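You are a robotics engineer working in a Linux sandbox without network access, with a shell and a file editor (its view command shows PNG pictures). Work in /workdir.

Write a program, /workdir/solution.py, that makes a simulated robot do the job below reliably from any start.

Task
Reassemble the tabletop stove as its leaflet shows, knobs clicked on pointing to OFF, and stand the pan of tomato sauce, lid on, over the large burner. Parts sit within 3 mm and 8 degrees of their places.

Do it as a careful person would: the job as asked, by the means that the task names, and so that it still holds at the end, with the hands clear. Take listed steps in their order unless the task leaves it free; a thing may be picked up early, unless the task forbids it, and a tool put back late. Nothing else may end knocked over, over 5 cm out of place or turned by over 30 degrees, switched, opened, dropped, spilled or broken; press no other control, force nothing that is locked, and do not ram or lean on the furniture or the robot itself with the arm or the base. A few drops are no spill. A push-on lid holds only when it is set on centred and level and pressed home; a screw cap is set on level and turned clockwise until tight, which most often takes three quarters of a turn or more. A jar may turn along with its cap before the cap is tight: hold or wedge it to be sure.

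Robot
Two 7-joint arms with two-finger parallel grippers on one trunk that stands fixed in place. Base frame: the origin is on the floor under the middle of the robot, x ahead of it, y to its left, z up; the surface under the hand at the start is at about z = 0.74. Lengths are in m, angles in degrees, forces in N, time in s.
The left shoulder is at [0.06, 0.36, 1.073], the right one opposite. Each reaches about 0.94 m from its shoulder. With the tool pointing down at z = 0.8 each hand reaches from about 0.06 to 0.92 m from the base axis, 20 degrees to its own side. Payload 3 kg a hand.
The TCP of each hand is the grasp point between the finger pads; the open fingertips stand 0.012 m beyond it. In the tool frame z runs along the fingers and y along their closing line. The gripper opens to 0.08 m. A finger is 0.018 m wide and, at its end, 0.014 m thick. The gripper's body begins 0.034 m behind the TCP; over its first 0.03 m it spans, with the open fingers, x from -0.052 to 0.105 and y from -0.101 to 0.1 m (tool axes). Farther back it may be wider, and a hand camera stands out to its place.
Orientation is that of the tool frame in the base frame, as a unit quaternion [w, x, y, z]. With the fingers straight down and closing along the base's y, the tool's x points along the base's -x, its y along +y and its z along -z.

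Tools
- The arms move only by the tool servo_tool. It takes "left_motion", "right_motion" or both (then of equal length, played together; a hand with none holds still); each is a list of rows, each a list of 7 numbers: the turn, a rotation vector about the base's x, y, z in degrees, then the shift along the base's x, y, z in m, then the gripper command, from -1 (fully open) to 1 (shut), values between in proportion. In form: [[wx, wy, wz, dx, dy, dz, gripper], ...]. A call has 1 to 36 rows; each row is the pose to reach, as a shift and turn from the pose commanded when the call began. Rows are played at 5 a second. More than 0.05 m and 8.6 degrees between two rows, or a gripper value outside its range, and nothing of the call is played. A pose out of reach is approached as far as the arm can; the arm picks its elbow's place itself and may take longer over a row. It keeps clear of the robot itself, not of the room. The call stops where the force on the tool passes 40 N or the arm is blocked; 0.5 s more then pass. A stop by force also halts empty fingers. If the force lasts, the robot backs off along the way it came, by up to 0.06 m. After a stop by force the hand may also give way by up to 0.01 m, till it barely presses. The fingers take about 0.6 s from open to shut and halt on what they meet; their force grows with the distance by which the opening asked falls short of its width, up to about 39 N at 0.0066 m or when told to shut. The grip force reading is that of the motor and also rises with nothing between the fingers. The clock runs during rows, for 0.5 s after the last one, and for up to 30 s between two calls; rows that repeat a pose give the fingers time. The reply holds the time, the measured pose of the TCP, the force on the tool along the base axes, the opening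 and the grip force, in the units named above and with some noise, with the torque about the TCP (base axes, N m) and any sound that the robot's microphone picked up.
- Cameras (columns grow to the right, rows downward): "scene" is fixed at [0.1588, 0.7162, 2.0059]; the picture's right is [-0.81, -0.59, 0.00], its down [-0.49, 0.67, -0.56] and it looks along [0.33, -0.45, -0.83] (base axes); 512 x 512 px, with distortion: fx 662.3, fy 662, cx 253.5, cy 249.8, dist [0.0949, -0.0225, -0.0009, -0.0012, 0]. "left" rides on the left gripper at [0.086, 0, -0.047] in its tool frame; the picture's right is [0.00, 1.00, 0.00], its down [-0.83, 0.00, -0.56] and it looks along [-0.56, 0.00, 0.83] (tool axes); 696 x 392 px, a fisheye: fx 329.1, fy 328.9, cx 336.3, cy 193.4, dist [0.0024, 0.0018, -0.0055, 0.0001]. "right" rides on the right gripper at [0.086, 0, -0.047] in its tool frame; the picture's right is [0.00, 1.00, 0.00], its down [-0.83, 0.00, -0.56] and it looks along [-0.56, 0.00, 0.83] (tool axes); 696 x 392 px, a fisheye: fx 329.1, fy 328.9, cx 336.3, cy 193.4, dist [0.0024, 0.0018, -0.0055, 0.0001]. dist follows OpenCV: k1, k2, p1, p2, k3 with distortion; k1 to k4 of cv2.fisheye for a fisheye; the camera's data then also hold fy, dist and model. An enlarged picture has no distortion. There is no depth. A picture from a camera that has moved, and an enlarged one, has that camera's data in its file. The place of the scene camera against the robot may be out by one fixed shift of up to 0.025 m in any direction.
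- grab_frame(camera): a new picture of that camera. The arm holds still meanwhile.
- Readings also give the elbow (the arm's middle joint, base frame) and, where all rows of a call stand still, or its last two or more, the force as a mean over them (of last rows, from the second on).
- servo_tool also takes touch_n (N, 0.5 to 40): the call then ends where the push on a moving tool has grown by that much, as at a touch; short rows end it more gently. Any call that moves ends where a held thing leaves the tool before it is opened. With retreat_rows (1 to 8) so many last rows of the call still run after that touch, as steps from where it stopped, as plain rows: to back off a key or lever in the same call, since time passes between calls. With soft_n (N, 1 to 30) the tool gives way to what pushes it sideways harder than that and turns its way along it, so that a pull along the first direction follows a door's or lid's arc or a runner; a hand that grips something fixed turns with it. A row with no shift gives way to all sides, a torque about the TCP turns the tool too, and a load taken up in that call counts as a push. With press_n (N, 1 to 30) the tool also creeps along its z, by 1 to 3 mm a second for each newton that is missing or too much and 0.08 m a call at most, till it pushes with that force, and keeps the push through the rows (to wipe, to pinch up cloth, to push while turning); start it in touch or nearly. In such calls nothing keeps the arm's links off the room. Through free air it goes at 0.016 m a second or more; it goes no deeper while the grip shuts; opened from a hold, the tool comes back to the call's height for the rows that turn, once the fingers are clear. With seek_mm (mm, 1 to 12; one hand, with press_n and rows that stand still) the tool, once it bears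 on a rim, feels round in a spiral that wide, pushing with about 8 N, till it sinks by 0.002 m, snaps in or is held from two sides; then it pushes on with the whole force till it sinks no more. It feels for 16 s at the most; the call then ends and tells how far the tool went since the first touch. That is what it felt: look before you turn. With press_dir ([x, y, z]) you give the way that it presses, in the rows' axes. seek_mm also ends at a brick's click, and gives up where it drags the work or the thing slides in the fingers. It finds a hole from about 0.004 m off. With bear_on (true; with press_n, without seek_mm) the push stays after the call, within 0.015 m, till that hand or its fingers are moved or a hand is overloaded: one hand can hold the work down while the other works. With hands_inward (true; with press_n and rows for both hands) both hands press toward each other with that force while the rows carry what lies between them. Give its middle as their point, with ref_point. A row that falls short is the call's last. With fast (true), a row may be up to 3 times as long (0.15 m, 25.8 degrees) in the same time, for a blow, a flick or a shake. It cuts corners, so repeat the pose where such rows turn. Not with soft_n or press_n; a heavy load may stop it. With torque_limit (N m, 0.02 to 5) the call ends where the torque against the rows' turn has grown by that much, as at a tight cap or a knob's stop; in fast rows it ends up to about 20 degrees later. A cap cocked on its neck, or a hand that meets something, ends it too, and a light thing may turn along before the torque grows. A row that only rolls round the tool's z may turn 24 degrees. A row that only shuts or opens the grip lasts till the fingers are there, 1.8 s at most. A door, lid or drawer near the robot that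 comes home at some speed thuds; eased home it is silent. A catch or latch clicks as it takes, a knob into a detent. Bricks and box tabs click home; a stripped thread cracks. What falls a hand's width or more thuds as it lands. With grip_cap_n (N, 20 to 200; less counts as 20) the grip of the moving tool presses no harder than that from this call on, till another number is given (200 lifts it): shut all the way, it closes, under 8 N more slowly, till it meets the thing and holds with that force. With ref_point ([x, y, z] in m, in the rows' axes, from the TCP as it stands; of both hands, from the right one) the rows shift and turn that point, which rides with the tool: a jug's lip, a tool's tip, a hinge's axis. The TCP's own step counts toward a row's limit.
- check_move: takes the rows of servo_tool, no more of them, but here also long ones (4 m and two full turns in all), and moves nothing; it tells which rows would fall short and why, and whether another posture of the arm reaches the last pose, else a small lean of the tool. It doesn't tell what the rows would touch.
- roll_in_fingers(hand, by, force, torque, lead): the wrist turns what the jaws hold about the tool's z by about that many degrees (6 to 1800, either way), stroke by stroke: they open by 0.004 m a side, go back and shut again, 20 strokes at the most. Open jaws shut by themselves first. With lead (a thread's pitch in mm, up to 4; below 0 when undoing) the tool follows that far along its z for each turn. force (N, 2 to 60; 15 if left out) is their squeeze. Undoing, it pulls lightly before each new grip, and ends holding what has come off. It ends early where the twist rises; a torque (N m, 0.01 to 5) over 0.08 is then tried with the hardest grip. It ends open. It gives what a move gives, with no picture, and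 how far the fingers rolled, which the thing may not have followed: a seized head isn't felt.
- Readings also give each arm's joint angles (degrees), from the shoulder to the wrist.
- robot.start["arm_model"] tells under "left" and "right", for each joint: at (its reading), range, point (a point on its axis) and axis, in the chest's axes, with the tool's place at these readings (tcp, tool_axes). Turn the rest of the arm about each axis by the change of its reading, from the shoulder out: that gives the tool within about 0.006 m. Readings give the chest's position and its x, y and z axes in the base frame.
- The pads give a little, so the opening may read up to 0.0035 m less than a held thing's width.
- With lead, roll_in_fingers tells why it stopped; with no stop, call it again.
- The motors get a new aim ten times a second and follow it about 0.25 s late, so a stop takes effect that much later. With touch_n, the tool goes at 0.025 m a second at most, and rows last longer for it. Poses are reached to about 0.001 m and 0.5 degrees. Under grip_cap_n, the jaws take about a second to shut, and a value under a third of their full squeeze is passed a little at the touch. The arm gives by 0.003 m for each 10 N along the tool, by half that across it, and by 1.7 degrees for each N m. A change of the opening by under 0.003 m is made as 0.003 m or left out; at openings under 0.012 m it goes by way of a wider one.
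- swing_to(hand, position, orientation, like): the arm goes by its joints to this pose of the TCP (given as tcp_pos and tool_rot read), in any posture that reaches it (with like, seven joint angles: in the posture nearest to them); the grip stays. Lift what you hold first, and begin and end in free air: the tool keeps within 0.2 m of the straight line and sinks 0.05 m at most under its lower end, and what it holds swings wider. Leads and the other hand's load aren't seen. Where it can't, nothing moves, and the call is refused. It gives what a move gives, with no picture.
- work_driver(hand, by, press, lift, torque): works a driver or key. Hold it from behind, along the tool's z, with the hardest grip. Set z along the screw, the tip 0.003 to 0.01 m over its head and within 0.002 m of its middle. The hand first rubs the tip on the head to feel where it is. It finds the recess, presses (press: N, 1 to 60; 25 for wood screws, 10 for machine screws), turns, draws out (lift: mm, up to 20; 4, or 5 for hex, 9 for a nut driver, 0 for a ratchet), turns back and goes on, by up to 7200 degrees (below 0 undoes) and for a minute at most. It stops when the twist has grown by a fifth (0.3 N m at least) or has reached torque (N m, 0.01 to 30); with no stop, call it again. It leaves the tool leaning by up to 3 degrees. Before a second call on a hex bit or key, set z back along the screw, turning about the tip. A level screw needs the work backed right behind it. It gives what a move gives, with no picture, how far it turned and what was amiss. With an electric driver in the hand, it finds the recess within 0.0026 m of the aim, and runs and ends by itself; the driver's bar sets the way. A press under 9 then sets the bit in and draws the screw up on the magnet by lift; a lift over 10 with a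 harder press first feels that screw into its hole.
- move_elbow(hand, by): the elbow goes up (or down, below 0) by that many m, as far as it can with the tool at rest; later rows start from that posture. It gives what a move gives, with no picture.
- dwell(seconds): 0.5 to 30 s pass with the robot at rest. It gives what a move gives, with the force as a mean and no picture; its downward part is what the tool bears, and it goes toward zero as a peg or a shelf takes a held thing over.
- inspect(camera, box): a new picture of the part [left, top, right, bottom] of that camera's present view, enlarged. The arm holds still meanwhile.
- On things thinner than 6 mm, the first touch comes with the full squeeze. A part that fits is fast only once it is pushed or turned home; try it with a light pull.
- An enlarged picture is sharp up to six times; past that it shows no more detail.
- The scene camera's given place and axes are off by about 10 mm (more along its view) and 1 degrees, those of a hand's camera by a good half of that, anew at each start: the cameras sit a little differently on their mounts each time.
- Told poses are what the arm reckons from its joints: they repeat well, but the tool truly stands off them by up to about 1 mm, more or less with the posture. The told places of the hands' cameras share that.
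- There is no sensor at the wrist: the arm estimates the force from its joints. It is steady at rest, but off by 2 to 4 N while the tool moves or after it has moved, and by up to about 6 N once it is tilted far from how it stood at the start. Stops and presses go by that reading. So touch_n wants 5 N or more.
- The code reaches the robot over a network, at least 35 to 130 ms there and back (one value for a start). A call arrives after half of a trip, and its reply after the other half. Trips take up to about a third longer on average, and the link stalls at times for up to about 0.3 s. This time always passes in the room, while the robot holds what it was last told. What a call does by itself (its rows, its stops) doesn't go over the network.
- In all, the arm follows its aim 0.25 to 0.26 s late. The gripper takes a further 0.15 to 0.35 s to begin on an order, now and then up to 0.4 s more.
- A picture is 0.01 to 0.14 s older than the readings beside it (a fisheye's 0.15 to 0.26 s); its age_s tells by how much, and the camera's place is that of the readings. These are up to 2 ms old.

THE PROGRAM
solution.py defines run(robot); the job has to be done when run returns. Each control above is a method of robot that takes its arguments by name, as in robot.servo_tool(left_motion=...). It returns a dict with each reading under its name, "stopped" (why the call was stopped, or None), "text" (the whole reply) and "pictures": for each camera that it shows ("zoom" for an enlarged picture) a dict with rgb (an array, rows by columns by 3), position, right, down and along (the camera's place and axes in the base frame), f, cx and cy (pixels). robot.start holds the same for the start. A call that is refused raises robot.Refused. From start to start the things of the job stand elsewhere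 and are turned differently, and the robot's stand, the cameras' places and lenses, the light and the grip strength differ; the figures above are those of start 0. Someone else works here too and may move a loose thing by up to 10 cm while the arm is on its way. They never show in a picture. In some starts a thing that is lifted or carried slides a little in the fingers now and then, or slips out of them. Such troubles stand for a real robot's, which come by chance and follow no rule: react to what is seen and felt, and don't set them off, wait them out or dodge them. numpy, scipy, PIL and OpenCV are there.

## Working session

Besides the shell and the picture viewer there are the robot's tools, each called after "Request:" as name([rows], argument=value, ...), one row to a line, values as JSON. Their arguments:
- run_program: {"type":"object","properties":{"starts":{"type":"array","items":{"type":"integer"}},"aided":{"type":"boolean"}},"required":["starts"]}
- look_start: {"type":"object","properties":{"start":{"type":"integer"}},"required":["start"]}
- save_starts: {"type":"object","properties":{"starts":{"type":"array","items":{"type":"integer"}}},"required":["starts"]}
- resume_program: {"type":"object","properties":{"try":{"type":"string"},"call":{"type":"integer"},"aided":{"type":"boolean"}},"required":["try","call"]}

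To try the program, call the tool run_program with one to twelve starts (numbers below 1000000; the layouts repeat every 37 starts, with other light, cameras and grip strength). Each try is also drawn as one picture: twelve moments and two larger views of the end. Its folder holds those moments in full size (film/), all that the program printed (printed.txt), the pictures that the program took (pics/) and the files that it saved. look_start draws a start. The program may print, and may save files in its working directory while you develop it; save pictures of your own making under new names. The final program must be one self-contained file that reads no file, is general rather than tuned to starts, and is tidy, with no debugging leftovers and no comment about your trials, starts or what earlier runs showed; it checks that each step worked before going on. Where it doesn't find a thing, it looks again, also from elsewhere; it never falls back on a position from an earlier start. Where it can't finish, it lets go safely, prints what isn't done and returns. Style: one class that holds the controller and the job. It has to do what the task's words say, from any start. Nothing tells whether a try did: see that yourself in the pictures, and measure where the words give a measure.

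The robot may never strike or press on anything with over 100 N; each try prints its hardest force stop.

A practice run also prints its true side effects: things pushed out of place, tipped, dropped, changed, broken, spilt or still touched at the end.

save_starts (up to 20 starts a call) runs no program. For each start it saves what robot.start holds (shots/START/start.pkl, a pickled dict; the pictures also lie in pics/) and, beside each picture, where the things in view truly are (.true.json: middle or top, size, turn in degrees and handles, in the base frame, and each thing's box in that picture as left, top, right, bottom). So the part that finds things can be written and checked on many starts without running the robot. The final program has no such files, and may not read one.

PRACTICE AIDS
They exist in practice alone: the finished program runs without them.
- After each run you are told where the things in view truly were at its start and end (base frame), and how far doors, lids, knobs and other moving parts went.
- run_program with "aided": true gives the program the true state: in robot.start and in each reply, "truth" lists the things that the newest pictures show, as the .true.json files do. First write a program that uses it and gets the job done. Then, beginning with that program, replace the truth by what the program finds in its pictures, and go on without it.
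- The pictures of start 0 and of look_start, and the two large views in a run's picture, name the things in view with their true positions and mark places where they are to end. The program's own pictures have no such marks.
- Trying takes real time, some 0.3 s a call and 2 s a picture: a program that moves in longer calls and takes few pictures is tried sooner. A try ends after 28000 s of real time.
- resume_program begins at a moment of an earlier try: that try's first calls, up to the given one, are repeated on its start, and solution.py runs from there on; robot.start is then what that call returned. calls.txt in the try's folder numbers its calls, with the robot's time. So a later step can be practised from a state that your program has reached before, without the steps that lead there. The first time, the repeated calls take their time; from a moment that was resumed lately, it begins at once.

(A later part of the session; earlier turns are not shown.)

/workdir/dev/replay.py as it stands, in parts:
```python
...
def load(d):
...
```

Request:
run_program(starts=[287,288,289,290,291,292,293,294,295,296,297,298])

```text
start 287: the program ran to its end; ended at 730 s after 412 calls; force stops 0; side effects: none; picture: runs/042_start287/film.png
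truly, at the start (base frame, m): tabletop stove middle [0.63, -0.098, 0.779], turned -87.0 degrees; mixer tube middle [0.837, -0.015, 0.755], turned -64.0 degrees; large burner crown middle [0.724, 0.284, 0.749], turned -94.0 degrees; large flame cap middle [0.801, -0.089, 0.745], turned -76.0 degrees; pan stand middle [0.564, 0.215, 0.766], turned -85.0 degrees; mixer tube middle [0.773, 0.042, 0.755], turned -97.0 degrees; medium burner crown middle [0.868, 0.335, 0.749], turned -140.0 degrees; medium flame cap middle [0.798, -0.179, 0.745], turned -93.0 degrees; pan stand middle [0.85, 0.203, 0.766], turned -90.0 degrees; mixer tube middle [0.773, 0.008, 0.755], turned -84.0 degrees; small burner crown middle [0.779, 0.361, 0.749], turned -18.0 degrees; small flame cap middle [0.816, -0.262, 0.745], turned -78.0 degrees; pan stand middle [0.566, 0.403, 0.766], turned -100.0 degrees; small sauce pan middle [0.877, -0.5, 0.762], turned -122.0 degrees; pan lid middle [0.677, -0.45, 0.759], turned -90.0 degrees; control knob middle [0.49, -0.359, 0.752], turned -102.0 degrees
truly, at the end (base frame, m): tabletop stove middle [0.63, -0.098, 0.779], turned -87.0 degrees; large burner crown middle [0.648, 0.048, 0.815], turned -87.0 degrees; large flame cap middle [0.653, 0.048, 0.826], turned -103.0 degrees; pan stand middle [0.665, -0.241, 0.816], turned -87.0 degrees; medium burner crown middle [0.653, -0.097, 0.815], turned -87.0 degrees; medium flame cap middle [0.658, -0.098, 0.826], turned -100.0 degrees; pan stand middle [0.658, -0.097, 0.816], turned -88.0 degrees; small burner crown middle [0.661, -0.242, 0.815], turned -88.0 degrees; small flame cap middle [0.666, -0.241, 0.826], turned -65.0 degrees; pan stand middle [0.652, 0.049, 0.816], turned -88.0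 degrees; small sauce pan middle [0.631, 0.097, 0.864], turned 113.0 degrees; pan lid middle [0.653, 0.047, 0.9], turned -87.0 degrees; control knob middle [0.556, -0.101, 0.805], turned -87.0 degrees; control knob middle [0.563, -0.246, 0.805], turned -87.0 degrees; control knob middle [0.55, 0.043, 0.805], turned -88.0 degrees; jar lid middle [0.57, 0.603, 0.747], turned -90.0 degrees
The stove is assembled and the lidded pan stands on it.

start 288: the program ran to its end; ended at 922 s after 473 calls; force stops 0; side effects: none; picture: runs/042_start288/film.png
truly, at the start (base frame, m): tabletop stove middle [0.646, -0.116, 0.779], turned -90.0 degrees; mixer tube middle [0.779, 0.121, 0.755], turned -94.0 degrees; large burner crown middle [0.726, 0.343, 0.749], turned -70.0 degrees; large flame cap middle [0.807, -0.145, 0.745], turned -87.0 degrees; pan stand middle [0.599, 0.206, 0.766], turned -79.0 degrees; mixer tube middle [0.781, 0.062, 0.755], turned -88.0 degrees; medium burner crown middle [0.931, 0.305, 0.749], turned -135.0 degrees; medium flame cap middle [0.798, -0.237, 0.745], turned -95.0 degrees; pan stand middle [0.76, 0.215, 0.766], turned -94.0 degrees; mixer tube middle [0.785, -0.032, 0.755], turned -68.0 degrees; small burner crown middle [0.737, 0.429, 0.749], turned -7.0 degrees; small flame cap middle [0.79, -0.316, 0.745], turned -90.0 degrees; pan stand middle [0.577, 0.396, 0.766], turned -116.0 degrees; small sauce pan middle [0.861, -0.497, 0.762], turned -101.0 degrees; pan lid middle [0.674, -0.449, 0.759], turned -92.0 degrees; control knob middle [0.504, -0.392, 0.752], turned -113.0 degrees
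truly, at the end (base frame, m): tabletop stove middle [0.646, -0.116, 0.779], turned -90.0 degrees; large burner crown middle [0.671, 0.028, 0.815], turned -90.0 degrees; large flame cap middle [0.675, 0.029, 0.826], turned -87.0 degrees; pan stand middle [0.675, -0.262, 0.816], turned -90.0 degrees; medium burner crown middle [0.67, -0.116, 0.815], turned -90.0 degrees; medium flame cap middle [0.674, -0.116, 0.826], turned -75.0 degrees; pan stand middle [0.674, -0.117, 0.816], turned -90.0 degrees; small burner crown middle [0.67, -0.261, 0.815], turned -90.0 degrees; small flame cap middle [0.675, -0.262, 0.826], turned -70.0 degrees; pan stand middle [0.674, 0.029, 0.816], turned -90.0 degrees; small sauce pan middle [0.655, 0.079, 0.864], turned 110.0 degrees; pan lid middle [0.673, 0.028, 0.9], turned -92.0 degrees; control knob middle [0.572, -0.117, 0.805], turned -90.0 degrees; control knob middle [0.572, 0.028, 0.805], turned -90.0 degrees; control knob middle [0.572, -0.262, 0.805], turned -90.0 degrees; jar lid middle [0.57, 0.603, 0.747], turned -90.0 degrees
Setback: the hand met something on its way down to the large crown.
The stove is assembled and the lidded pan stands on it.

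start 289: the program ran to its end; ended at 817 s after 454 calls; force stops 0; side effects: none; picture: runs/042_start289/film.png
truly, at the start (base frame, m): tabletop stove middle [0.602, -0.093, 0.779], turned -91.0 degrees; mixer tube middle [0.835, 0.045, 0.755], turned -121.0 degrees; large burner crown middle [0.655, 0.358, 0.749], turned -33.0 degrees; large flame cap middle [0.788, -0.116, 0.745], turned -105.0 degrees; pan stand middle [0.525, 0.218, 0.766], turned -100.0 degrees; mixer tube middle [0.752, -0.011, 0.755], turned -109.0 degrees; medium burner crown middle [0.787, 0.341, 0.749], turned -112.0 degrees; medium flame cap middle [0.781, -0.228, 0.745], turned -96.0 degrees; pan stand middle [0.79, 0.207, 0.766], turned -91.0 degrees; mixer tube middle [0.81, -0.035, 0.755], turned -106.0 degrees; small burner crown middle [0.894, 0.323, 0.749], turned -27.0 degrees; small flame cap middle [0.749, -0.319, 0.745], turned -94.0 degrees; pan stand middle [0.509, 0.398, 0.766], turned -84.0 degrees; small sauce pan middle [0.826, -0.507, 0.762], turned -91.0 degrees; pan lid middle [0.672, -0.474, 0.759], turned -91.0 degrees; control knob middle [0.49, -0.355, 0.752], turned -46.0 degrees
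truly, at the end (base frame, m): tabletop stove middle [0.602, -0.093, 0.779], turned -91.0 degrees; large burner crown middle [0.629, 0.052, 0.815], turned -87.0 degrees; large flame cap middle [0.633, 0.052, 0.826], turned -82.0 degrees; pan stand middle [0.628, -0.239, 0.816], turned -91.0 degrees; medium burner crown middle [0.626, -0.094, 0.815], turned -93.0 degrees; medium flame cap middle [0.631, -0.094, 0.826], turned -99.0 degrees; pan stand middle [0.633, 0.051, 0.816], turned -91.0 degrees; small burner crown middle [0.622, -0.239, 0.815], turned -91.0 degrees; small flame cap middle [0.627, -0.239, 0.826], turned -108.0 degrees; pan stand middle [0.63, -0.095, 0.816], turned -91.0 degrees; small sauce pan middle [0.616, 0.101, 0.864], turned 108.0 degrees; pan lid middle [0.634, 0.049, 0.9], turned -95.0 degrees; control knob middle [0.528, -0.092, 0.805], turned -92.0 degrees; control knob middle [0.531, 0.053, 0.805], turned -92.0 degrees; control knob middle [0.525, -0.237, 0.805], turned -91.0 degrees; jar lid middle [0.57, 0.603, 0.747], turned -90.0 degrees
Setback: the small cap slipped out of the fingers.
The stove is assembled and the lidded pan stands on it.

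start 290: the program ran to its end; ended at 990 s after 522 calls; force stops 0; side effects: none; picture: runs/042_start290/film.png
truly, at the start (base frame, m): tabletop stove middle [0.636, -0.1, 0.779], turned -94.0 degrees; mixer tube middle [0.837, 0.064, 0.755], turned -88.0 degrees; large burner crown middle [0.665, 0.376, 0.749], turned -105.0 degrees; large flame cap middle [0.817, -0.124, 0.745], turned -87.0 degrees; pan stand middle [0.606, 0.205, 0.766], turned -88.0 degrees; mixer tube middle [0.833, -0.017, 0.755], turned -78.0 degrees; medium burner crown middle [0.88, 0.338, 0.749], turned -115.0 degrees; medium flame cap middle [0.8, -0.213, 0.745], turned -86.0 degrees; pan stand middle [0.756, 0.219, 0.766], turned -85.0 degrees; mixer tube middle [0.78, -0.042, 0.755], turned -80.0 degrees; small burner crown middle [0.802, 0.432, 0.749], turned -30.0 degrees; small flame cap middle [0.822, -0.291, 0.745], turned -79.0 degrees; pan stand middle [0.515, 0.385, 0.766], turned -88.0 degrees; small sauce pan middle [0.898, -0.489, 0.762], turned -112.0 degrees; pan lid middle [0.685, -0.468, 0.759], turned -92.0 degrees; control knob middle [0.45, -0.33, 0.752], turned -96.0 degrees
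truly, at the end (base frame, m): tabletop stove middle [0.636, -0.1, 0.779], turned -94.0 degrees; large burner crown middle [0.668, 0.043, 0.815], turned -93.0 degrees; large flame cap middle [0.672, 0.042, 0.826], turned -100.0 degrees; pan stand middle [0.655, -0.245, 0.816], turned -94.0 degrees; medium burner crown middle [0.659, -0.101, 0.815], turned -94.0 degrees; medium flame cap middle [0.664, -0.102, 0.826], turned -110.0 degrees; pan stand middle [0.672, 0.043, 0.816], turned -94.0 degrees; small burner crown middle [0.651, -0.247, 0.815], turned -94.0 degrees; small flame cap middle [0.655, -0.246, 0.826], turned -95.0 degrees; pan stand middle [0.663, -0.101, 0.816], turned -94.0 degrees; small sauce pan middle [0.658, 0.095, 0.864], turned 106.0 degrees; pan lid middle [0.674, 0.043, 0.9], turned -96.0 degrees; control knob middle [0.571, 0.05, 0.805], turned -94.0 degrees; control knob middle [0.562, -0.095, 0.805], turned -94.0 degrees; control knob middle [0.553, -0.24, 0.805], turned -93.0 degrees; jar lid middle [0.57, 0.603, 0.747], turned -90.0 degrees
Setback: the medium crown slipped out of the fingers.
Setback: the small crown slipped out of the fingers.
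Setback: the small cap slipped out of the fingers.
The stove is assembled and the lidded pan stands on it.

start 291: the program ran to its end; ended at 889 s after 454 calls; force stops 0; side effects: none; picture: runs/042_start291/film.png
truly, at the start (base frame, m): tabletop stove middle [0.645, -0.125, 0.779], turned -89.0 degrees; mixer tube middle [0.804, 0.065, 0.755], turned -84.0 degrees; large burner crown middle [0.707, 0.382, 0.749], turned -101.0 degrees; large flame cap middle [0.81, -0.135, 0.745], turned -90.0 degrees; pan stand middle [0.553, 0.193, 0.766], turned -88.0 degrees; mixer tube middle [0.827, 0.035, 0.755], turned -89.0 degrees; medium burner crown middle [0.918, 0.272, 0.749], turned -157.0 degrees; medium flame cap middle [0.804, -0.238, 0.745], turned -91.0 degrees; pan stand middle [0.719, 0.2, 0.766], turned -84.0 degrees; mixer tube middle [0.791, -0.018, 0.755], turned -125.0 degrees; small burner crown middle [0.822, 0.396, 0.749], turned -5.0 degrees; small flame cap middle [0.793, -0.314, 0.745], turned -93.0 degrees; pan stand middle [0.537, 0.374, 0.766], turned -71.0 degrees; small sauce pan middle [0.893, -0.523, 0.762], turned -99.0 degrees; pan lid middle [0.683, -0.471, 0.759], turned -83.0 degrees; control knob middle [0.434, -0.263, 0.752], turned -39.0 degrees
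truly, at the end (base frame, m): tabletop stove middle [0.645, -0.125, 0.779], turned -89.0 degrees; large burner crown middle [0.667, 0.02, 0.815], turned -89.0 degrees; large flame cap middle [0.672, 0.021, 0.826], turned -90.0 degrees; pan stand middle [0.675, -0.269, 0.816], turned -89.0 degrees; medium burner crown middle [0.669, -0.124, 0.815], turned -89.0 degrees; medium flame cap middle [0.673, -0.123, 0.826], turned -90.0 degrees; pan stand middle [0.671, 0.021, 0.816], turned -90.0 degrees; small burner crown middle [0.671, -0.269, 0.815], turned -89.0 degrees; small flame cap middle [0.676, -0.269, 0.826], turned -92.0 degrees; pan stand middle [0.673, -0.124, 0.816], turned -89.0 degrees; small sauce pan middle [0.652, 0.071, 0.864], turned 111.0 degrees; pan lid middle [0.672, 0.021, 0.9], turned -83.0 degrees; control knob middle [0.571, -0.126, 0.805], turned -90.0 degrees; control knob middle [0.573, -0.271, 0.805], turned -89.0 degrees; control knob middle [0.569, 0.019, 0.805], turned -89.0 degrees; screw band middle [0.58, 0.52, 0.75], turned -90.0 degrees
The stove is assembled and the lidded pan stands on it.

start 292: the program ran to its end; ended at 1080 s after 545 calls; force stops 0; side effects: none; picture: runs/042_start292/film.png
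truly, at the start (base frame, m): tabletop stove middle [0.622, -0.102, 0.779], turned -84.0 degrees; mixer tube middle [0.788, 0.105, 0.755], turned -118.0 degrees; large burner crown middle [0.7, 0.38, 0.749], turned -94.0 degrees; large flame cap middle [0.806, -0.124, 0.745], turned -70.0 degrees; pan stand middle [0.576, 0.217, 0.766], turned -86.0 degrees; mixer tube middle [0.816, -0.056, 0.755], turned -120.0 degrees; medium burner crown middle [0.891, 0.259, 0.749], turned -158.0 degrees; medium flame cap middle [0.811, -0.208, 0.745], turned -94.0 degrees; pan stand middle [0.737, 0.218, 0.766], turned -89.0 degrees; mixer tube middle [0.797, 0.035, 0.755], turned -95.0 degrees; small burner crown middle [0.791, 0.325, 0.749], turned -14.0 degrees; small flame cap middle [0.813, -0.295, 0.745], turned -86.0 degrees; pan stand middle [0.582, 0.363, 0.766], turned -89.0 degrees; small sauce pan middle [0.86, -0.498, 0.762], turned -101.0 degrees; pan lid middle [0.677, -0.45, 0.759], turned -90.0 degrees; control knob middle [0.487, -0.373, 0.752], turned -96.0 degrees
truly, at the end (base frame, m): tabletop stove middle [0.622, -0.102, 0.779], turned -84.0 degrees; large burner crown middle [0.631, 0.045, 0.815], turned -85.0 degrees; large flame cap middle [0.636, 0.046, 0.826], turned -79.0 degrees; pan stand middle [0.664, -0.243, 0.816], turned -84.0 degrees; medium burner crown middle [0.645, -0.1, 0.815], turned -84.0 degrees; medium flame cap middle [0.649, -0.1, 0.826], turned -129.0 degrees; pan stand middle [0.635, 0.046, 0.816], turned -85.0 degrees; small burner crown middle [0.659, -0.244, 0.815], turned -84.0 degrees; small flame cap middle [0.664, -0.244, 0.826], turned -101.0 degrees; pan stand middle [0.649, -0.099, 0.816], turned -85.0 degrees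; small sauce pan middle [0.613, 0.094, 0.864], turned 115.0 degrees; pan lid middle [0.637, 0.045, 0.9], turned -95.0 degrees; control knob middle [0.534, 0.035, 0.805], turned -85.0 degrees; control knob middle [0.548, -0.109, 0.805], turned -85.0 degrees; control knob middle [0.562, -0.253, 0.805], turned -85.0 degrees; screw band middle [0.58, 0.52, 0.75], turned -90.0 degrees
Setback: the tube slipped out of the fingers.
Setback: the tube slipped out of the fingers.
Setback: something has been moved.
Setback: the tube slipped out of the fingers.
The stove is assembled and the lidded pan stands on it.

start 293: the program ran to its end; ended at 783 s after 432 calls; force stops 0; side effects: none; picture: runs/042_start293/film.png
truly, at the start (base frame, m): tabletop stove middle [0.59, -0.116, 0.779], turned -88.0 degrees; mixer tube middle [0.737, 0.047, 0.755], turned -59.0 degrees; large burner crown middle [0.717, 0.327, 0.749], turned -84.0 degrees; large flame cap middle [0.79, -0.136, 0.745], turned -75.0 degrees; pan stand middle [0.598, 0.207, 0.766], turned -86.0 degrees; mixer tube middle [0.822, 0.038, 0.755], turned -121.0 degrees; medium burner crown middle [0.824, 0.33, 0.749], turned -107.0 degrees; medium flame cap middle [0.751, -0.235, 0.745], turned -99.0 degrees; pan stand middle [0.805, 0.193, 0.766], turned -95.0 degrees; mixer tube middle [0.782, -0.051, 0.755], turned -63.0 degrees; small burner crown middle [0.736, 0.433, 0.749], turned -38.0 degrees; small flame cap middle [0.819, -0.253, 0.745], turned -82.0 degrees; pan stand middle [0.579, 0.393, 0.766], turned -72.0 degrees; small sauce pan middle [0.89, -0.506, 0.762], turned -109.0 degrees; pan lid middle [0.689, -0.442, 0.759], turned -88.0 degrees; control knob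 middle [0.547, -0.38, 0.752], turned -54.0 degrees
truly, at the end (base frame, m): tabletop stove middle [0.59, -0.116, 0.779], turned -88.0 degrees; large burner crown middle [0.609, 0.03, 0.815], turned -88.0 degrees; large flame cap middle [0.614, 0.03, 0.826], turned -93.0 degrees; pan stand middle [0.624, -0.26, 0.816], turned -88.0 degrees; medium burner crown middle [0.613, -0.115, 0.815], turned -88.0 degrees; medium flame cap middle [0.618, -0.115, 0.826], turned -96.0 degrees; pan stand middle [0.613, 0.031, 0.816], turned -88.0 degrees; small burner crown middle [0.619, -0.26, 0.815], turned -88.0 degrees; small flame cap middle [0.623, -0.259, 0.826], turned -120.0 degrees; pan stand middle [0.618, -0.114, 0.816], turned -88.0 degrees; small sauce pan middle [0.593, 0.081, 0.864], turned 112.0 degrees; pan lid middle [0.614, 0.029, 0.9], turned -86.0 degrees; control knob middle [0.521, -0.263, 0.805], turned -88.0 degrees; control knob middle [0.516, -0.118, 0.805], turned -88.0 degrees; control knob middle [0.511, 0.027, 0.805], turned -89.0 degrees; jar lid middle [0.57, 0.603, 0.747], turned -90.0 degrees
The stove is assembled and the lidded pan stands on it.

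start 294: the program ran to its end; ended at 765 s after 426 calls; force stops 0; side effects: none; picture: runs/042_start294/film.png
truly, at the start (base frame, m): tabletop stove middle [0.595, -0.097, 0.779], turned -93.0 degrees; mixer tube middle [0.821, 0.099, 0.755], turned -73.0 degrees; large burner crown middle [0.699, 0.384, 0.749], turned -95.0 degrees; large flame cap middle [0.771, -0.133, 0.745], turned -118.0 degrees; pan stand middle [0.565, 0.214, 0.766], turned -100.0 degrees; mixer tube middle [0.781, 0.074, 0.755], turned -83.0 degrees; medium burner crown middle [0.889, 0.238, 0.749], turned -145.0 degrees; medium flame cap middle [0.793, -0.229, 0.745], turned -118.0 degrees; pan stand middle [0.761, 0.21, 0.766], turned -94.0 degrees; mixer tube middle [0.748, -0.027, 0.755], turned -93.0 degrees; small burner crown middle [0.851, 0.401, 0.749], turned -1.0 degrees; small flame cap middle [0.757, -0.312, 0.745], turned -74.0 degrees; pan stand middle [0.583, 0.391, 0.766], turned -89.0 degrees; small sauce pan middle [0.848, -0.494, 0.762], turned -106.0 degrees; pan lid middle [0.674, -0.465, 0.759], turned -88.0 degrees; control knob middle [0.509, -0.398, 0.752], turned -68.0 degrees
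truly, at the end (base frame, m): tabletop stove middle [0.595, -0.097, 0.779], turned -93.0 degrees; large burner crown middle [0.627, 0.046, 0.815], turned -93.0 degrees; large flame cap middle [0.632, 0.047, 0.826], turned -150.0 degrees; pan stand middle [0.615, -0.243, 0.816], turned -93.0 degrees; medium burner crown middle [0.619, -0.097, 0.815], turned -94.0 degrees; medium flame cap middle [0.624, -0.097, 0.826], turned -121.0 degrees; pan stand middle [0.622, -0.099, 0.816], turned -94.0 degrees; small burner crown middle [0.609, -0.243, 0.815], turned -93.0 degrees; small flame cap middle [0.614, -0.244, 0.826], turned -78.0 degrees; pan stand middle [0.631, 0.047, 0.816], turned -93.0 degrees; small sauce pan middle [0.616, 0.098, 0.864], turned 107.0 degrees; pan lid middle [0.632, 0.046, 0.9], turned -92.0 degrees; control knob middle [0.521, -0.093, 0.805], turned -93.0 degrees; control knob middle [0.512, -0.237, 0.805], turned -93.0 degrees; control knob middle [0.529, 0.052, 0.805], turned -94.0 degrees; jar lid middle [0.57, 0.603, 0.747], turned -90.0 degrees
The stove is assembled and the lidded pan stands on it.

start 295: the program ran to its end; ended at 828 s after 452 calls; force stops 0; side effects: none; picture: runs/042_start295/film.png
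truly, at the start (base frame, m): tabletop stove middle [0.605, -0.105, 0.779], turned -94.0 degrees; mixer tube middle [0.693, 0.151, 0.755], turned -73.0 degrees; large burner crown middle [0.617, 0.326, 0.749], turned -85.0 degrees; large flame cap middle [0.797, -0.083, 0.745], turned -68.0 degrees; pan stand middle [0.546, 0.208, 0.766], turned -93.0 degrees; mixer tube middle [0.815, 0.073, 0.755], turned -110.0 degrees; medium burner crown middle [0.913, 0.333, 0.749], turned -147.0 degrees; medium flame cap middle [0.799, -0.225, 0.745], turned -110.0 degrees; pan stand middle [0.812, 0.212, 0.766], turned -83.0 degrees; mixer tube middle [0.755, 0.063, 0.755], turned -83.0 degrees; small burner crown middle [0.73, 0.387, 0.749], turned -5.0 degrees; small flame cap middle [0.767, -0.3, 0.745], turned -90.0 degrees; pan stand middle [0.487, 0.376, 0.766], turned -76.0 degrees; small sauce pan middle [0.895, -0.491, 0.762], turned -117.0 degrees; pan lid middle [0.682, -0.451, 0.759], turned -91.0 degrees; control knob middle [0.429, -0.34, 0.752], turned -46.0 degrees
truly, at the end (base frame, m): tabletop stove middle [0.605, -0.105, 0.779], turned -94.0 degrees; large burner crown middle [0.638, 0.039, 0.815], turned -94.0 degrees; large flame cap middle [0.643, 0.038, 0.826], turned -81.0 degrees; pan stand middle [0.625, -0.251, 0.816], turned -94.0 degrees; medium burner crown middle [0.629, -0.106, 0.815], turned -94.0 degrees; medium flame cap middle [0.634, -0.106, 0.826], turned -104.0 degrees; pan stand middle [0.642, 0.038, 0.816], turned -94.0 degrees; small burner crown middle [0.619, -0.25, 0.815], turned -93.0 degrees; small flame cap middle [0.623, -0.25, 0.826], turned -103.0 degrees; pan stand middle [0.633, -0.106, 0.816], turned -94.0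 degrees; small sauce pan middle [0.628, 0.09, 0.864], turned 107.0 degrees; pan lid middle [0.643, 0.036, 0.9], turned -94.0 degrees; control knob middle [0.54, 0.045, 0.805], turned -94.0 degrees; control knob middle [0.531, -0.1, 0.805], turned -94.0 degrees; control knob middle [0.521, -0.245, 0.805], turned -94.0 degrees; jar lid middle [0.57, 0.603, 0.747], turned -90.0 degrees
Setback: the stand is not between the fingers.
The stove is assembled and the lidded pan stands on it.

start 296: the program ran to its end; ended at 844 s after 459 calls; force stops 0; side effects: none; picture: runs/042_start296/film.png
truly, at the start (base frame, m): tabletop stove middle [0.613, -0.115, 0.779], turned -94.0 degrees; mixer tube middle [0.781, 0.072, 0.755], turned -96.0 degrees; large burner crown middle [0.707, 0.379, 0.749], turned -98.0 degrees; large flame cap middle [0.804, -0.128, 0.745], turned -94.0 degrees; pan stand middle [0.607, 0.212, 0.766], turned -79.0 degrees; mixer tube middle [0.803, -0.055, 0.755], turned -60.0 degrees; medium burner crown middle [0.914, 0.283, 0.749], turned -129.0 degrees; medium flame cap middle [0.785, -0.228, 0.745], turned -79.0 degrees; pan stand middle [0.762, 0.194, 0.766], turned -84.0 degrees; mixer tube middle [0.788, 0.001, 0.755], turned -116.0 degrees; small burner crown middle [0.85, 0.411, 0.749], turned -57.0 degrees; small flame cap middle [0.821, -0.312, 0.745], turned -98.0 degrees; pan stand middle [0.495, 0.39, 0.766], turned -82.0 degrees; small sauce pan middle [0.841, -0.489, 0.762], turned -96.0 degrees; pan lid middle [0.671, -0.462, 0.759], turned -91.0 degrees; control knob middle [0.49, -0.383, 0.752], turned -80.0 degrees
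truly, at the end (base frame, m): tabletop stove middle [0.613, -0.115, 0.779], turned -94.0 degrees; large burner crown middle [0.646, 0.028, 0.815], turned -94.0 degrees; large flame cap middle [0.651, 0.028, 0.826], turned -87.0 degrees; pan stand middle [0.631, -0.262, 0.816], turned -94.0 degrees; medium burner crown middle [0.637, -0.117, 0.815], turned -94.0 degrees; medium flame cap middle [0.642, -0.118, 0.826], turned -103.0 degrees; pan stand middle [0.651, 0.027, 0.816], turned -95.0 degrees; small burner crown middle [0.628, -0.262, 0.815], turned -94.0 degrees; small flame cap middle [0.631, -0.262, 0.826], turned -119.0 degrees; pan stand middle [0.641, -0.118, 0.816], turned -94.0 degrees; small sauce pan middle [0.636, 0.079, 0.864], turned 107.0 degrees; pan lid middle [0.652, 0.026, 0.9], turned -95.0 degrees; control knob middle [0.539, -0.11, 0.805], turned -94.0 degrees; control knob middle [0.549, 0.034, 0.805], turned -94.0 degrees; control knob middle [0.529, -0.255, 0.805], turned -94.0 degrees; screw band middle [0.752, 0.52, 0.75], turned -90.0 degrees
Setback: the small cap slipped out of the fingers.
The stove is assembled and the lidded pan stands on it.

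start 297: the program ran to its end; ended at 853 s after 460 calls; force stops 0; side effects: none; picture: runs/042_start297/film.png
truly, at the start (base frame, m): tabletop stove middle [0.587, -0.126, 0.779], turned -90.0 degrees; mixer tube middle [0.737, 0.037, 0.755], turned -78.0 degrees; large burner crown middle [0.714, 0.334, 0.749], turned -74.0 degrees; large flame cap middle [0.788, -0.137, 0.745], turned -103.0 degrees; pan stand middle [0.611, 0.186, 0.766], turned -84.0 degrees; mixer tube middle [0.782, 0.076, 0.755], turned -111.0 degrees; medium burner crown middle [0.905, 0.33, 0.749], turned -125.0 degrees; medium flame cap middle [0.77, -0.238, 0.745], turned -71.0 degrees; pan stand middle [0.833, 0.191, 0.766], turned -69.0 degrees; mixer tube middle [0.825, -0.066, 0.755], turned -92.0 degrees; small burner crown middle [0.739, 0.434, 0.749], turned -54.0 degrees; small flame cap middle [0.794, -0.308, 0.745], turned -90.0 degrees; pan stand middle [0.568, 0.349, 0.766], turned -88.0 degrees; small sauce pan middle [0.881, -0.492, 0.762], turned -107.0 degrees; pan lid middle [0.684, -0.444, 0.759], turned -92.0 degrees; control knob middle [0.552, -0.39, 0.752], turned -47.0 degrees
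truly, at the end (base frame, m): tabletop stove middle [0.587, -0.126, 0.779], turned -90.0 degrees; large burner crown middle [0.609, 0.019, 0.815], turned -90.0 degrees; large flame cap middle [0.614, 0.019, 0.826], turned -102.0 degrees; pan stand middle [0.616, -0.126, 0.816], turned -90.0 degrees; medium burner crown middle [0.611, -0.126, 0.815], turned -90.0 degrees; medium flame cap middle [0.615, -0.126, 0.826], turned -61.0 degrees; pan stand middle [0.615, -0.271, 0.816], turned -90.0 degrees; small burner crown middle [0.612, -0.272, 0.815], turned -90.0 degrees; small flame cap middle [0.616, -0.272, 0.826], turned -90.0 degrees; pan stand middle [0.613, 0.018, 0.816], turned -90.0 degrees; small sauce pan middle [0.595, 0.069, 0.864], turned 110.0 degrees; pan lid middle [0.614, 0.018, 0.9], turned -92.0 degrees; control knob middle [0.512, 0.018, 0.805], turned -90.0 degrees; control knob middle [0.513, -0.127, 0.805], turned -90.0 degrees; control knob middle [0.514, -0.272, 0.805], turned -90.0 degrees; screw band middle [0.58, 0.52, 0.75], turned -90.0 degrees
Setback: the small crown slipped out of the fingers.
Setback: something has been moved.
The stove is assembled and the lidded pan stands on it.

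start 298: the program ran to its end; ended at 792 s after 428 calls; force stops 0; side effects: none; picture: runs/042_start298/film.png
truly, at the start (base frame, m): tabletop stove middle [0.59, -0.111, 0.779], turned -94.0 degrees; mixer tube middle [0.835, 0.016, 0.755], turned -121.0 degrees; large burner crown middle [0.662, 0.382, 0.749], turned -80.0 degrees; large flame cap middle [0.788, -0.114, 0.745], turned -81.0 degrees; pan stand middle [0.604, 0.217, 0.766], turned -97.0 degrees; mixer tube middle [0.753, -0.002, 0.755], turned -55.0 degrees; medium burner crown middle [0.878, 0.308, 0.749], turned -128.0 degrees; medium flame cap middle [0.811, -0.207, 0.745], turned -112.0 degrees; pan stand middle [0.83, 0.184, 0.766], turned -83.0 degrees; mixer tube middle [0.795, 0.06, 0.755], turned -57.0 degrees; small burner crown middle [0.82, 0.434, 0.749], turned -52.0 degrees; small flame cap middle [0.755, -0.294, 0.745], turned -106.0 degrees; pan stand middle [0.542, 0.388, 0.766], turned -94.0 degrees; small sauce pan middle [0.894, -0.491, 0.762], turned -114.0 degrees; pan lid middle [0.681, -0.485, 0.759], turned -83.0 degrees; control knob middle [0.499, -0.381, 0.752], turned -57.0 degrees
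truly, at the end (base frame, m): tabletop stove middle [0.59, -0.111, 0.779], turned -94.0 degrees; large burner crown middle [0.624, 0.032, 0.815], turned -92.0 degrees; large flame cap middle [0.63, 0.031, 0.826], turned -82.0 degrees; pan stand middle [0.608, -0.258, 0.816], turned -94.0 degrees; medium burner crown middle [0.614, -0.112, 0.815], turned -94.0 degrees; medium flame cap middle [0.618, -0.113, 0.826], turned -126.0 degrees; pan stand middle [0.629, 0.032, 0.816], turned -94.0 degrees; small burner crown middle [0.604, -0.257, 0.815], turned -94.0 degrees; small flame cap middle [0.608, -0.257, 0.826], turned -110.0 degrees; pan stand middle [0.619, -0.113, 0.816], turned -94.0 degrees; small sauce pan middle [0.613, 0.084, 0.864], turned 107.0 degrees; pan lid middle [0.63, 0.032, 0.9], turned -86.0 degrees; control knob middle [0.516, -0.106, 0.805], turned -95.0 degrees; control knob middle [0.506, -0.251, 0.805], turned -94.0 degrees; control knob middle [0.526, 0.039, 0.805], turned -94.0 degrees; jar lid middle [0.57, 0.603, 0.747], turned -90.0 degrees
The stove is assembled and the lidded pan stands on it.
```

```bash
cd /workdir; ls runs/042_start288 runs/042_start288/film; cat dev/sum.py; grep -n -i -E "stopped|touch|force on" runs/042_start288/calls.txt | head -20; sed -n 1,5p runs/042_start288/calls.txt | cut -c1-300
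```

```text
runs/042_start288:
calls.txt
film
film.png
pics
printed.txt
solution.py

runs/042_start288/film:
00_0s.png
01_34s.png
02_71s.png
03_123s.png
04_156s.png
05_198s.png
06_306s.png
07_380s.png
08_473s.png
09_588s.png
10_807s.png
11_922s.png
import sys,re,pickle,glob,numpy as np
for d in sys.argv[1:]:
    L=open(d+'/dbg.txt').read().split('\n'); st,log=pickle.load(open(d+'/log.pkl','rb'))
    ch=[l for l in L if 'CHECK' in l]
    v=[[float(x) for x in re.findall(r'-?\d+\.?\d*',l.split('CHECK')[1])] for l in ch]
    print('==',d,len(log),'calls; checks',len(ch),'max xy',max([round(np.hypot(*x[:2]),1) for x in v],default=0),'min found',min([x[6] for x in v],default=0),'jams',sum('short' in l and 3<float(l.split('short')[1].split()[0]) for l in L),'seeks',sum('seek_mm' in kw for _,kw,_ in log))
    for k,l in enumerate(L):
        if 'TROUBLE' in l or 'Error' in l or 'miss' in l: 
            i=int(l[1:].split(']')[0]) if l[0]=='[' else 0; x=''
            if 'slipped' in l:
                n,kw,r=log[i-1]; h=[q[:-7] for q in kw if q.endswith('_motion')][0]; x=f"at {np.round(r[h+'_tcp_pos'],2)} {r.get('heard','')}"
            print('  ',l[:110],x)
        if l.split(']')[-1].startswith(' found') and int(l[1:].split(']')[0])>50: print('     ',l[:90])
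        if 'hold' in l and '[' in l[5:]:
            x=[float(x) for x in re.findall(r'-?\d+\.?\d*',l.split('hold')[1])]
            if np.abs(x[:3]).max()>1.6 or np.abs(x[3:6]).max()>2.5 or x[6]<0.55: print('     ',l[:90])
1 2.7 s servo_tool
2 4.9 s servo_tool
3 5.0 s grab_frame
4 7.7 s servo_tool
5 7.8 s grab_frame
```

View /workdir/runs/042_start288/film.png

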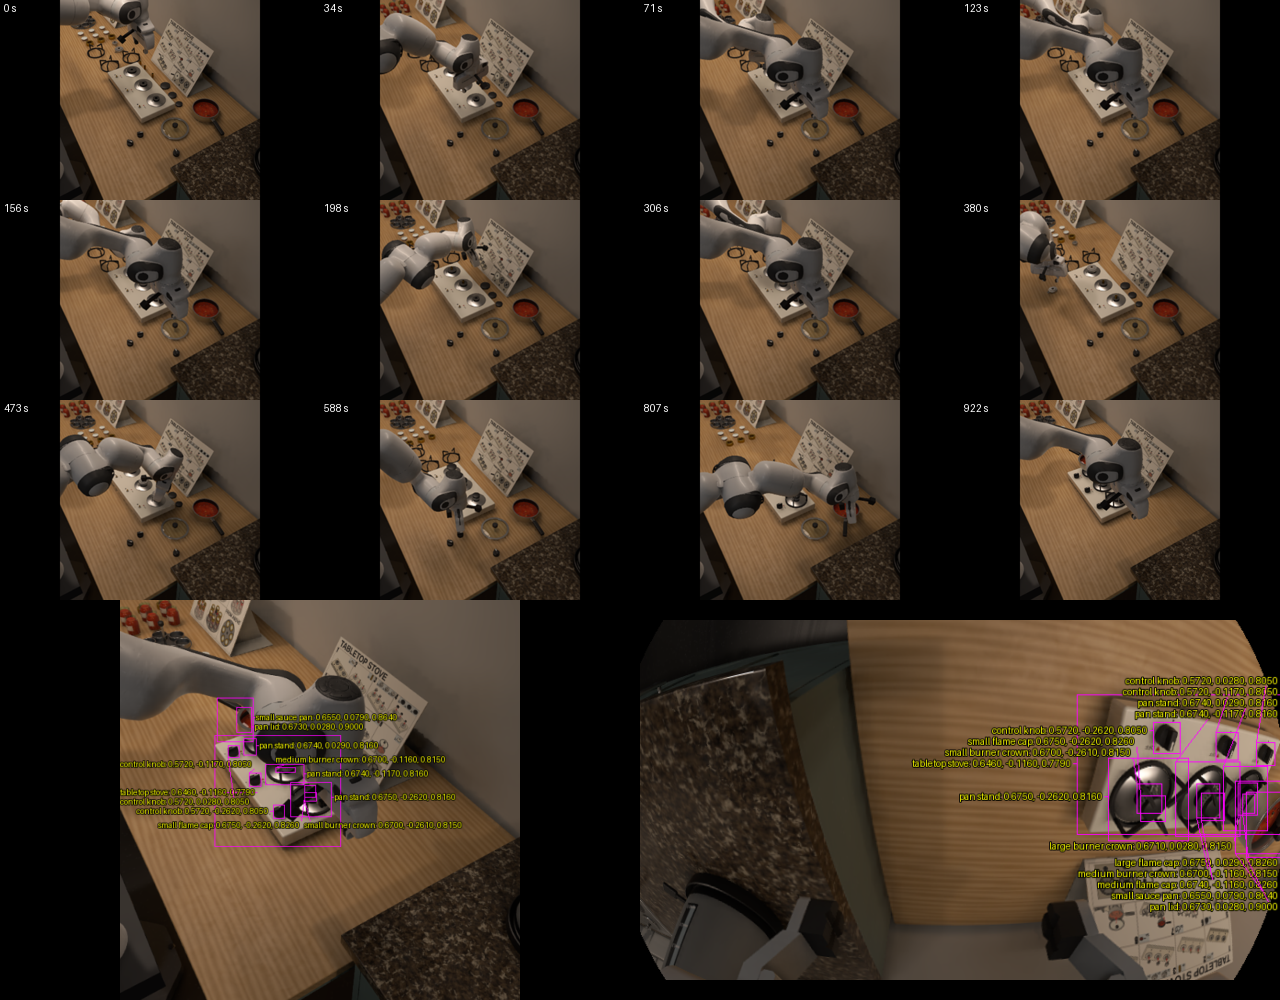

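```bash
cd /workdir; ls runs/042_start288/pics | grep png | tr '\n' ' '; echo; python3 - <<'EOF'
import json,glob
for f in sorted(glob.glob('runs/042_start288/pics/*.json'))[:90]:
    if 'true' in f: continue
    d=json.load(open(f)); print(f.split('/')[-1], [round(x,3) for x in d['position']], end=' | ')
EOF
```

```text
000_left.png 000_right.png 000_scene.png 003_right.png 006_right.png 008_right.png 011_right.png 013_zoom.png 016_zoom.png 018_zoom.png 021_zoom.png 024_zoom.png 027_zoom.png 031_left.png 034_left.png 036_left.png 039_zoom.png 041_zoom.png 044_zoom.png 047_zoom.png 050_zoom.png 053_zoom.png 056_left.png 058_zoom.png 064_zoom.png 066_zoom.png 074_zoom.png 078_left.png 080_zoom.png 087_zoom.png 089_zoom.png 096_zoom.png 104_right.png 106_zoom.png 113_zoom.png 115_zoom.png 123_zoom.png 128_left.png 135_left.png 137_left.png 139_left.png 143_right.png 145_right.png 147_right.png 149_right.png 153_left.png 155_zoom.png 162_zoom.png 164_zoom.png 168_zoom.png 176_zoom.png 181_left.png 183_zoom.png 189_zoom.png 201_right.png 203_zoom.png 209_zoom.png 211_zoom.png 219_zoom.png 224_left.png 226_zoom.png 233_zoom.png 243_right.png 245_zoom.png 251_zoom.png 253_zoom.png 259_zoom.png 265_zoom.png 269_right.png 272_zoom.png 277_zoom.png 279_zoom.png 285_zoom.png 292_right.png 294_zoom.png 300_zoom.png 302_zoom.png 308_zoom.png 312_right.png 314_zoom.png 319_zoom.png 321_zoom.png 328_zoom.png 332_right.png 334_zoom.png 340_zoom.png 342_zoom.png 350_zoom.png 354_right.png 356_zoom.png 362_zoom.png 364_zoom.png 372_zoom.png 376_right.png 378_zoom.png 383_zoom.png 385_zoom.png 393_zoom.png 395_right.png 398_zoom.png 405_zoom.png 407_zoom.png 413_zoom.png 416_left.png 418_zoom.png 425_zoom.png 427_zoom.png 434_zoom.png 437_left.png 439_zoom.png 446_zoom.png 449_zoom.png 455_zoom.png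 460_right.png 465_right.png 469_zoom.png 473_right.png 476_zoom.png 485_zoom.png 487_zoom.png 494_zoom.png 497_right.png 499_zoom.png 504_zoom.png 506_zoom.png 513_zoom.png 515_zoom.png 517_zoom.png 520_zoom.png 
000_left.json [0.368, 0.267, 1.121] | 000_right.json [0.561, -0.171, 1.14] | 000_scene.json [0.19, -1.107, 1.784] | 003_right.json [0.414, -0.119, 1.037] | 006_right.json [0.675, -0.12, 1.038] | 008_right.json [0.644, -0.4, 1.037] | 011_right.json [0.354, -0.42, 1.037] | 013_zoom.json [0.524, -0.092, 0.973] | 016_zoom.json [0.598, -0.216, 0.985] | 018_zoom.json [0.57, -0.089, 0.972] | 021_zoom.json [0.66, -0.35, 0.956] | 024_zoom.json [0.722, -0.106, 0.994] | 027_zoom.json [0.702, -0.359, 1.055] | 031_left.json [0.376, 0.3, 1.038] | 034_left.json [0.655, 0.381, 1.038] | 036_left.json [0.676, 0.1, 1.038] | 039_zoom.json [0.523, -0.144, 0.974] | 041_zoom.json [0.595, -0.02, 0.985] | 044_zoom.json [0.566, -0.148, 0.974] | 047_zoom.json [0.656, 0.114, 0.956] | 050_zoom.json [0.719, -0.131, 0.995] | 053_zoom.json [0.7, 0.123, 1.056] | 056_left.json [0.851, 0.16, 0.891] | 058_zoom.json [0.851, 0.16, 0.821] | 064_zoom.json [0.746, 0.068, 0.927] | 066_zoom.json [0.745, 0.067, 0.895] | 074_zoom.json [0.746, 0.069, 0.944] | 078_left.json [0.858, 0.073, 0.898] | 080_zoom.json [0.859, 0.074, 0.827] | 087_zoom.json [0.752, -0.104, 0.934] | 089_zoom.json [0.752, -0.103, 0.9] | 096_zoom.json [0.752, -0.103, 0.95] | 104_right.json [0.861, -0.045, 0.896] | 106_zoom.json [0.861, -0.045, 0.827] | 113_zoom.json [0.733, -0.311, 0.933] | 115_zoom.json [0.736, -0.312, 0.9] | 123_zoom.json [0.735, -0.311, 0.949] | 128_left.json [0.694, 0.276, 0.885] | 135_left.json [0.388, 0.258, 1.038] | 137_left.json [0.667, 0.337, 1.038] | 139_left.json [0.686, 0.058, 1.039] | 143_right.json [0.426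, -0.163, 1.038] | 145_right.json [0.686, -0.163, 1.037] | 147_right.json [0.656, -0.444, 1.036] | 149_right.json [0.366, -0.461, 1.037] | 153_left.json [0.589, 0.341, 0.885] | 155_zoom.json [0.59, 0.341, 0.815] | 162_zoom.json [0.605, 0.055, 0.939] | 164_zoom.json [0.604, 0.054, 0.907] | 168_zoom.json [0.602, 0.054, 0.9] | 176_zoom.json [0.604, 0.054, 0.95] | 181_left.json [0.98, 0.297, 0.911] | 183_zoom.json [0.98, 0.297, 0.842] | 189_zoom.json [0.455, 0.068, 0.857] | 201_right.json [0.374, -0.015, 0.89] | 203_zoom.json [0.376, -0.014, 0.82] | 209_zoom.json [0.627, -0.172, 0.943] | 211_zoom.json [0.629, -0.172, 0.911] | 219_zoom.json [0.629, -0.172, 0.955] | 224_left.json [0.687, 0.362, 0.871] | 226_zoom.json [0.689, 0.364, 0.802] | 233_zoom.json [0.339, 0.078, 0.818] | 243_right.json [0.361, 0.093, 0.901] | 245_zoom.json [0.362, 0.093, 0.83] | 251_zoom.json [0.629, -0.222, 0.955] | 253_zoom.json [0.628, -0.223, 0.922] | 259_zoom.json [0.628, -0.223, 0.9] | 265_zoom.json [0.628, -0.222, 0.965] | 269_right.json [0.879, -0.332, 0.866] | 272_zoom.json [0.878, -0.331, 0.795] | 277_zoom.json [0.762, -0.246, 0.92] | 279_zoom.json [0.762, -0.245, 0.891] | 285_zoom.json [0.762, -0.246, 0.947] | 292_right.json [0.721, -0.223, 0.883] | 294_zoom.json [0.721, -0.224, 0.812] | 300_zoom.json [0.597, -0.13, 0.938] | 302_zoom.json [0.598, -0.129, 0.906] | 308_zoom.json [0.598, -0.13, 0.964] | 312_right.json [0.722, -0.161, 0.87] | 314_zoom.json [0.723, -0.161, 0.799] | 319_zoom.json [0.591, 0.013, 0.926] | 321_zoom.json [0.592, 0.013, 0.892] | 328_zoom.json [0.592, 0.013, 0.95] | 332_right.json [0.584, -0.424, 0.884] | 334_zoom.json [0.584, -0.425, 0.814] | 340_zoom.json [0.66, -0.117, 0.918] | 342_zoom.json [0.658, -0.117, 0.888] | 350_zoom.json [0.658, -0.117, 0.938] | 354_right.json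 [0.484, -0.484, 0.884] | 356_zoom.json [0.481, -0.486, 0.815] | 
```

```bash
cd /workdir; python3 - <<'EOF'
import cv2,numpy as np
d='runs/042_start288/pics/'
ims=[cv2.imread(d+n) for n in ('034_left.png','128_left.png','137_left.png','153_left.png')]
cv2.imwrite('view/m288.png',np.vstack([np.hstack(ims[:2]),np.hstack(ims[2:])]))
EOF
sed -n 124,136p runs/042_start288/calls.txt
```

```text
124 289.1 s servo_tool
125 292.4 s servo_tool
126 292.4 s grab_frame
127 296.9 s servo_tool
128 297.0 s inspect
129 298.0 s servo_tool
130 300.1 s servo_tool
131 301.1 s servo_tool
132 302.4 s servo_tool
133 305.6 s servo_tool
134 305.7 s inspect
135 308.0 s servo_tool
136 308.1 s inspect
```

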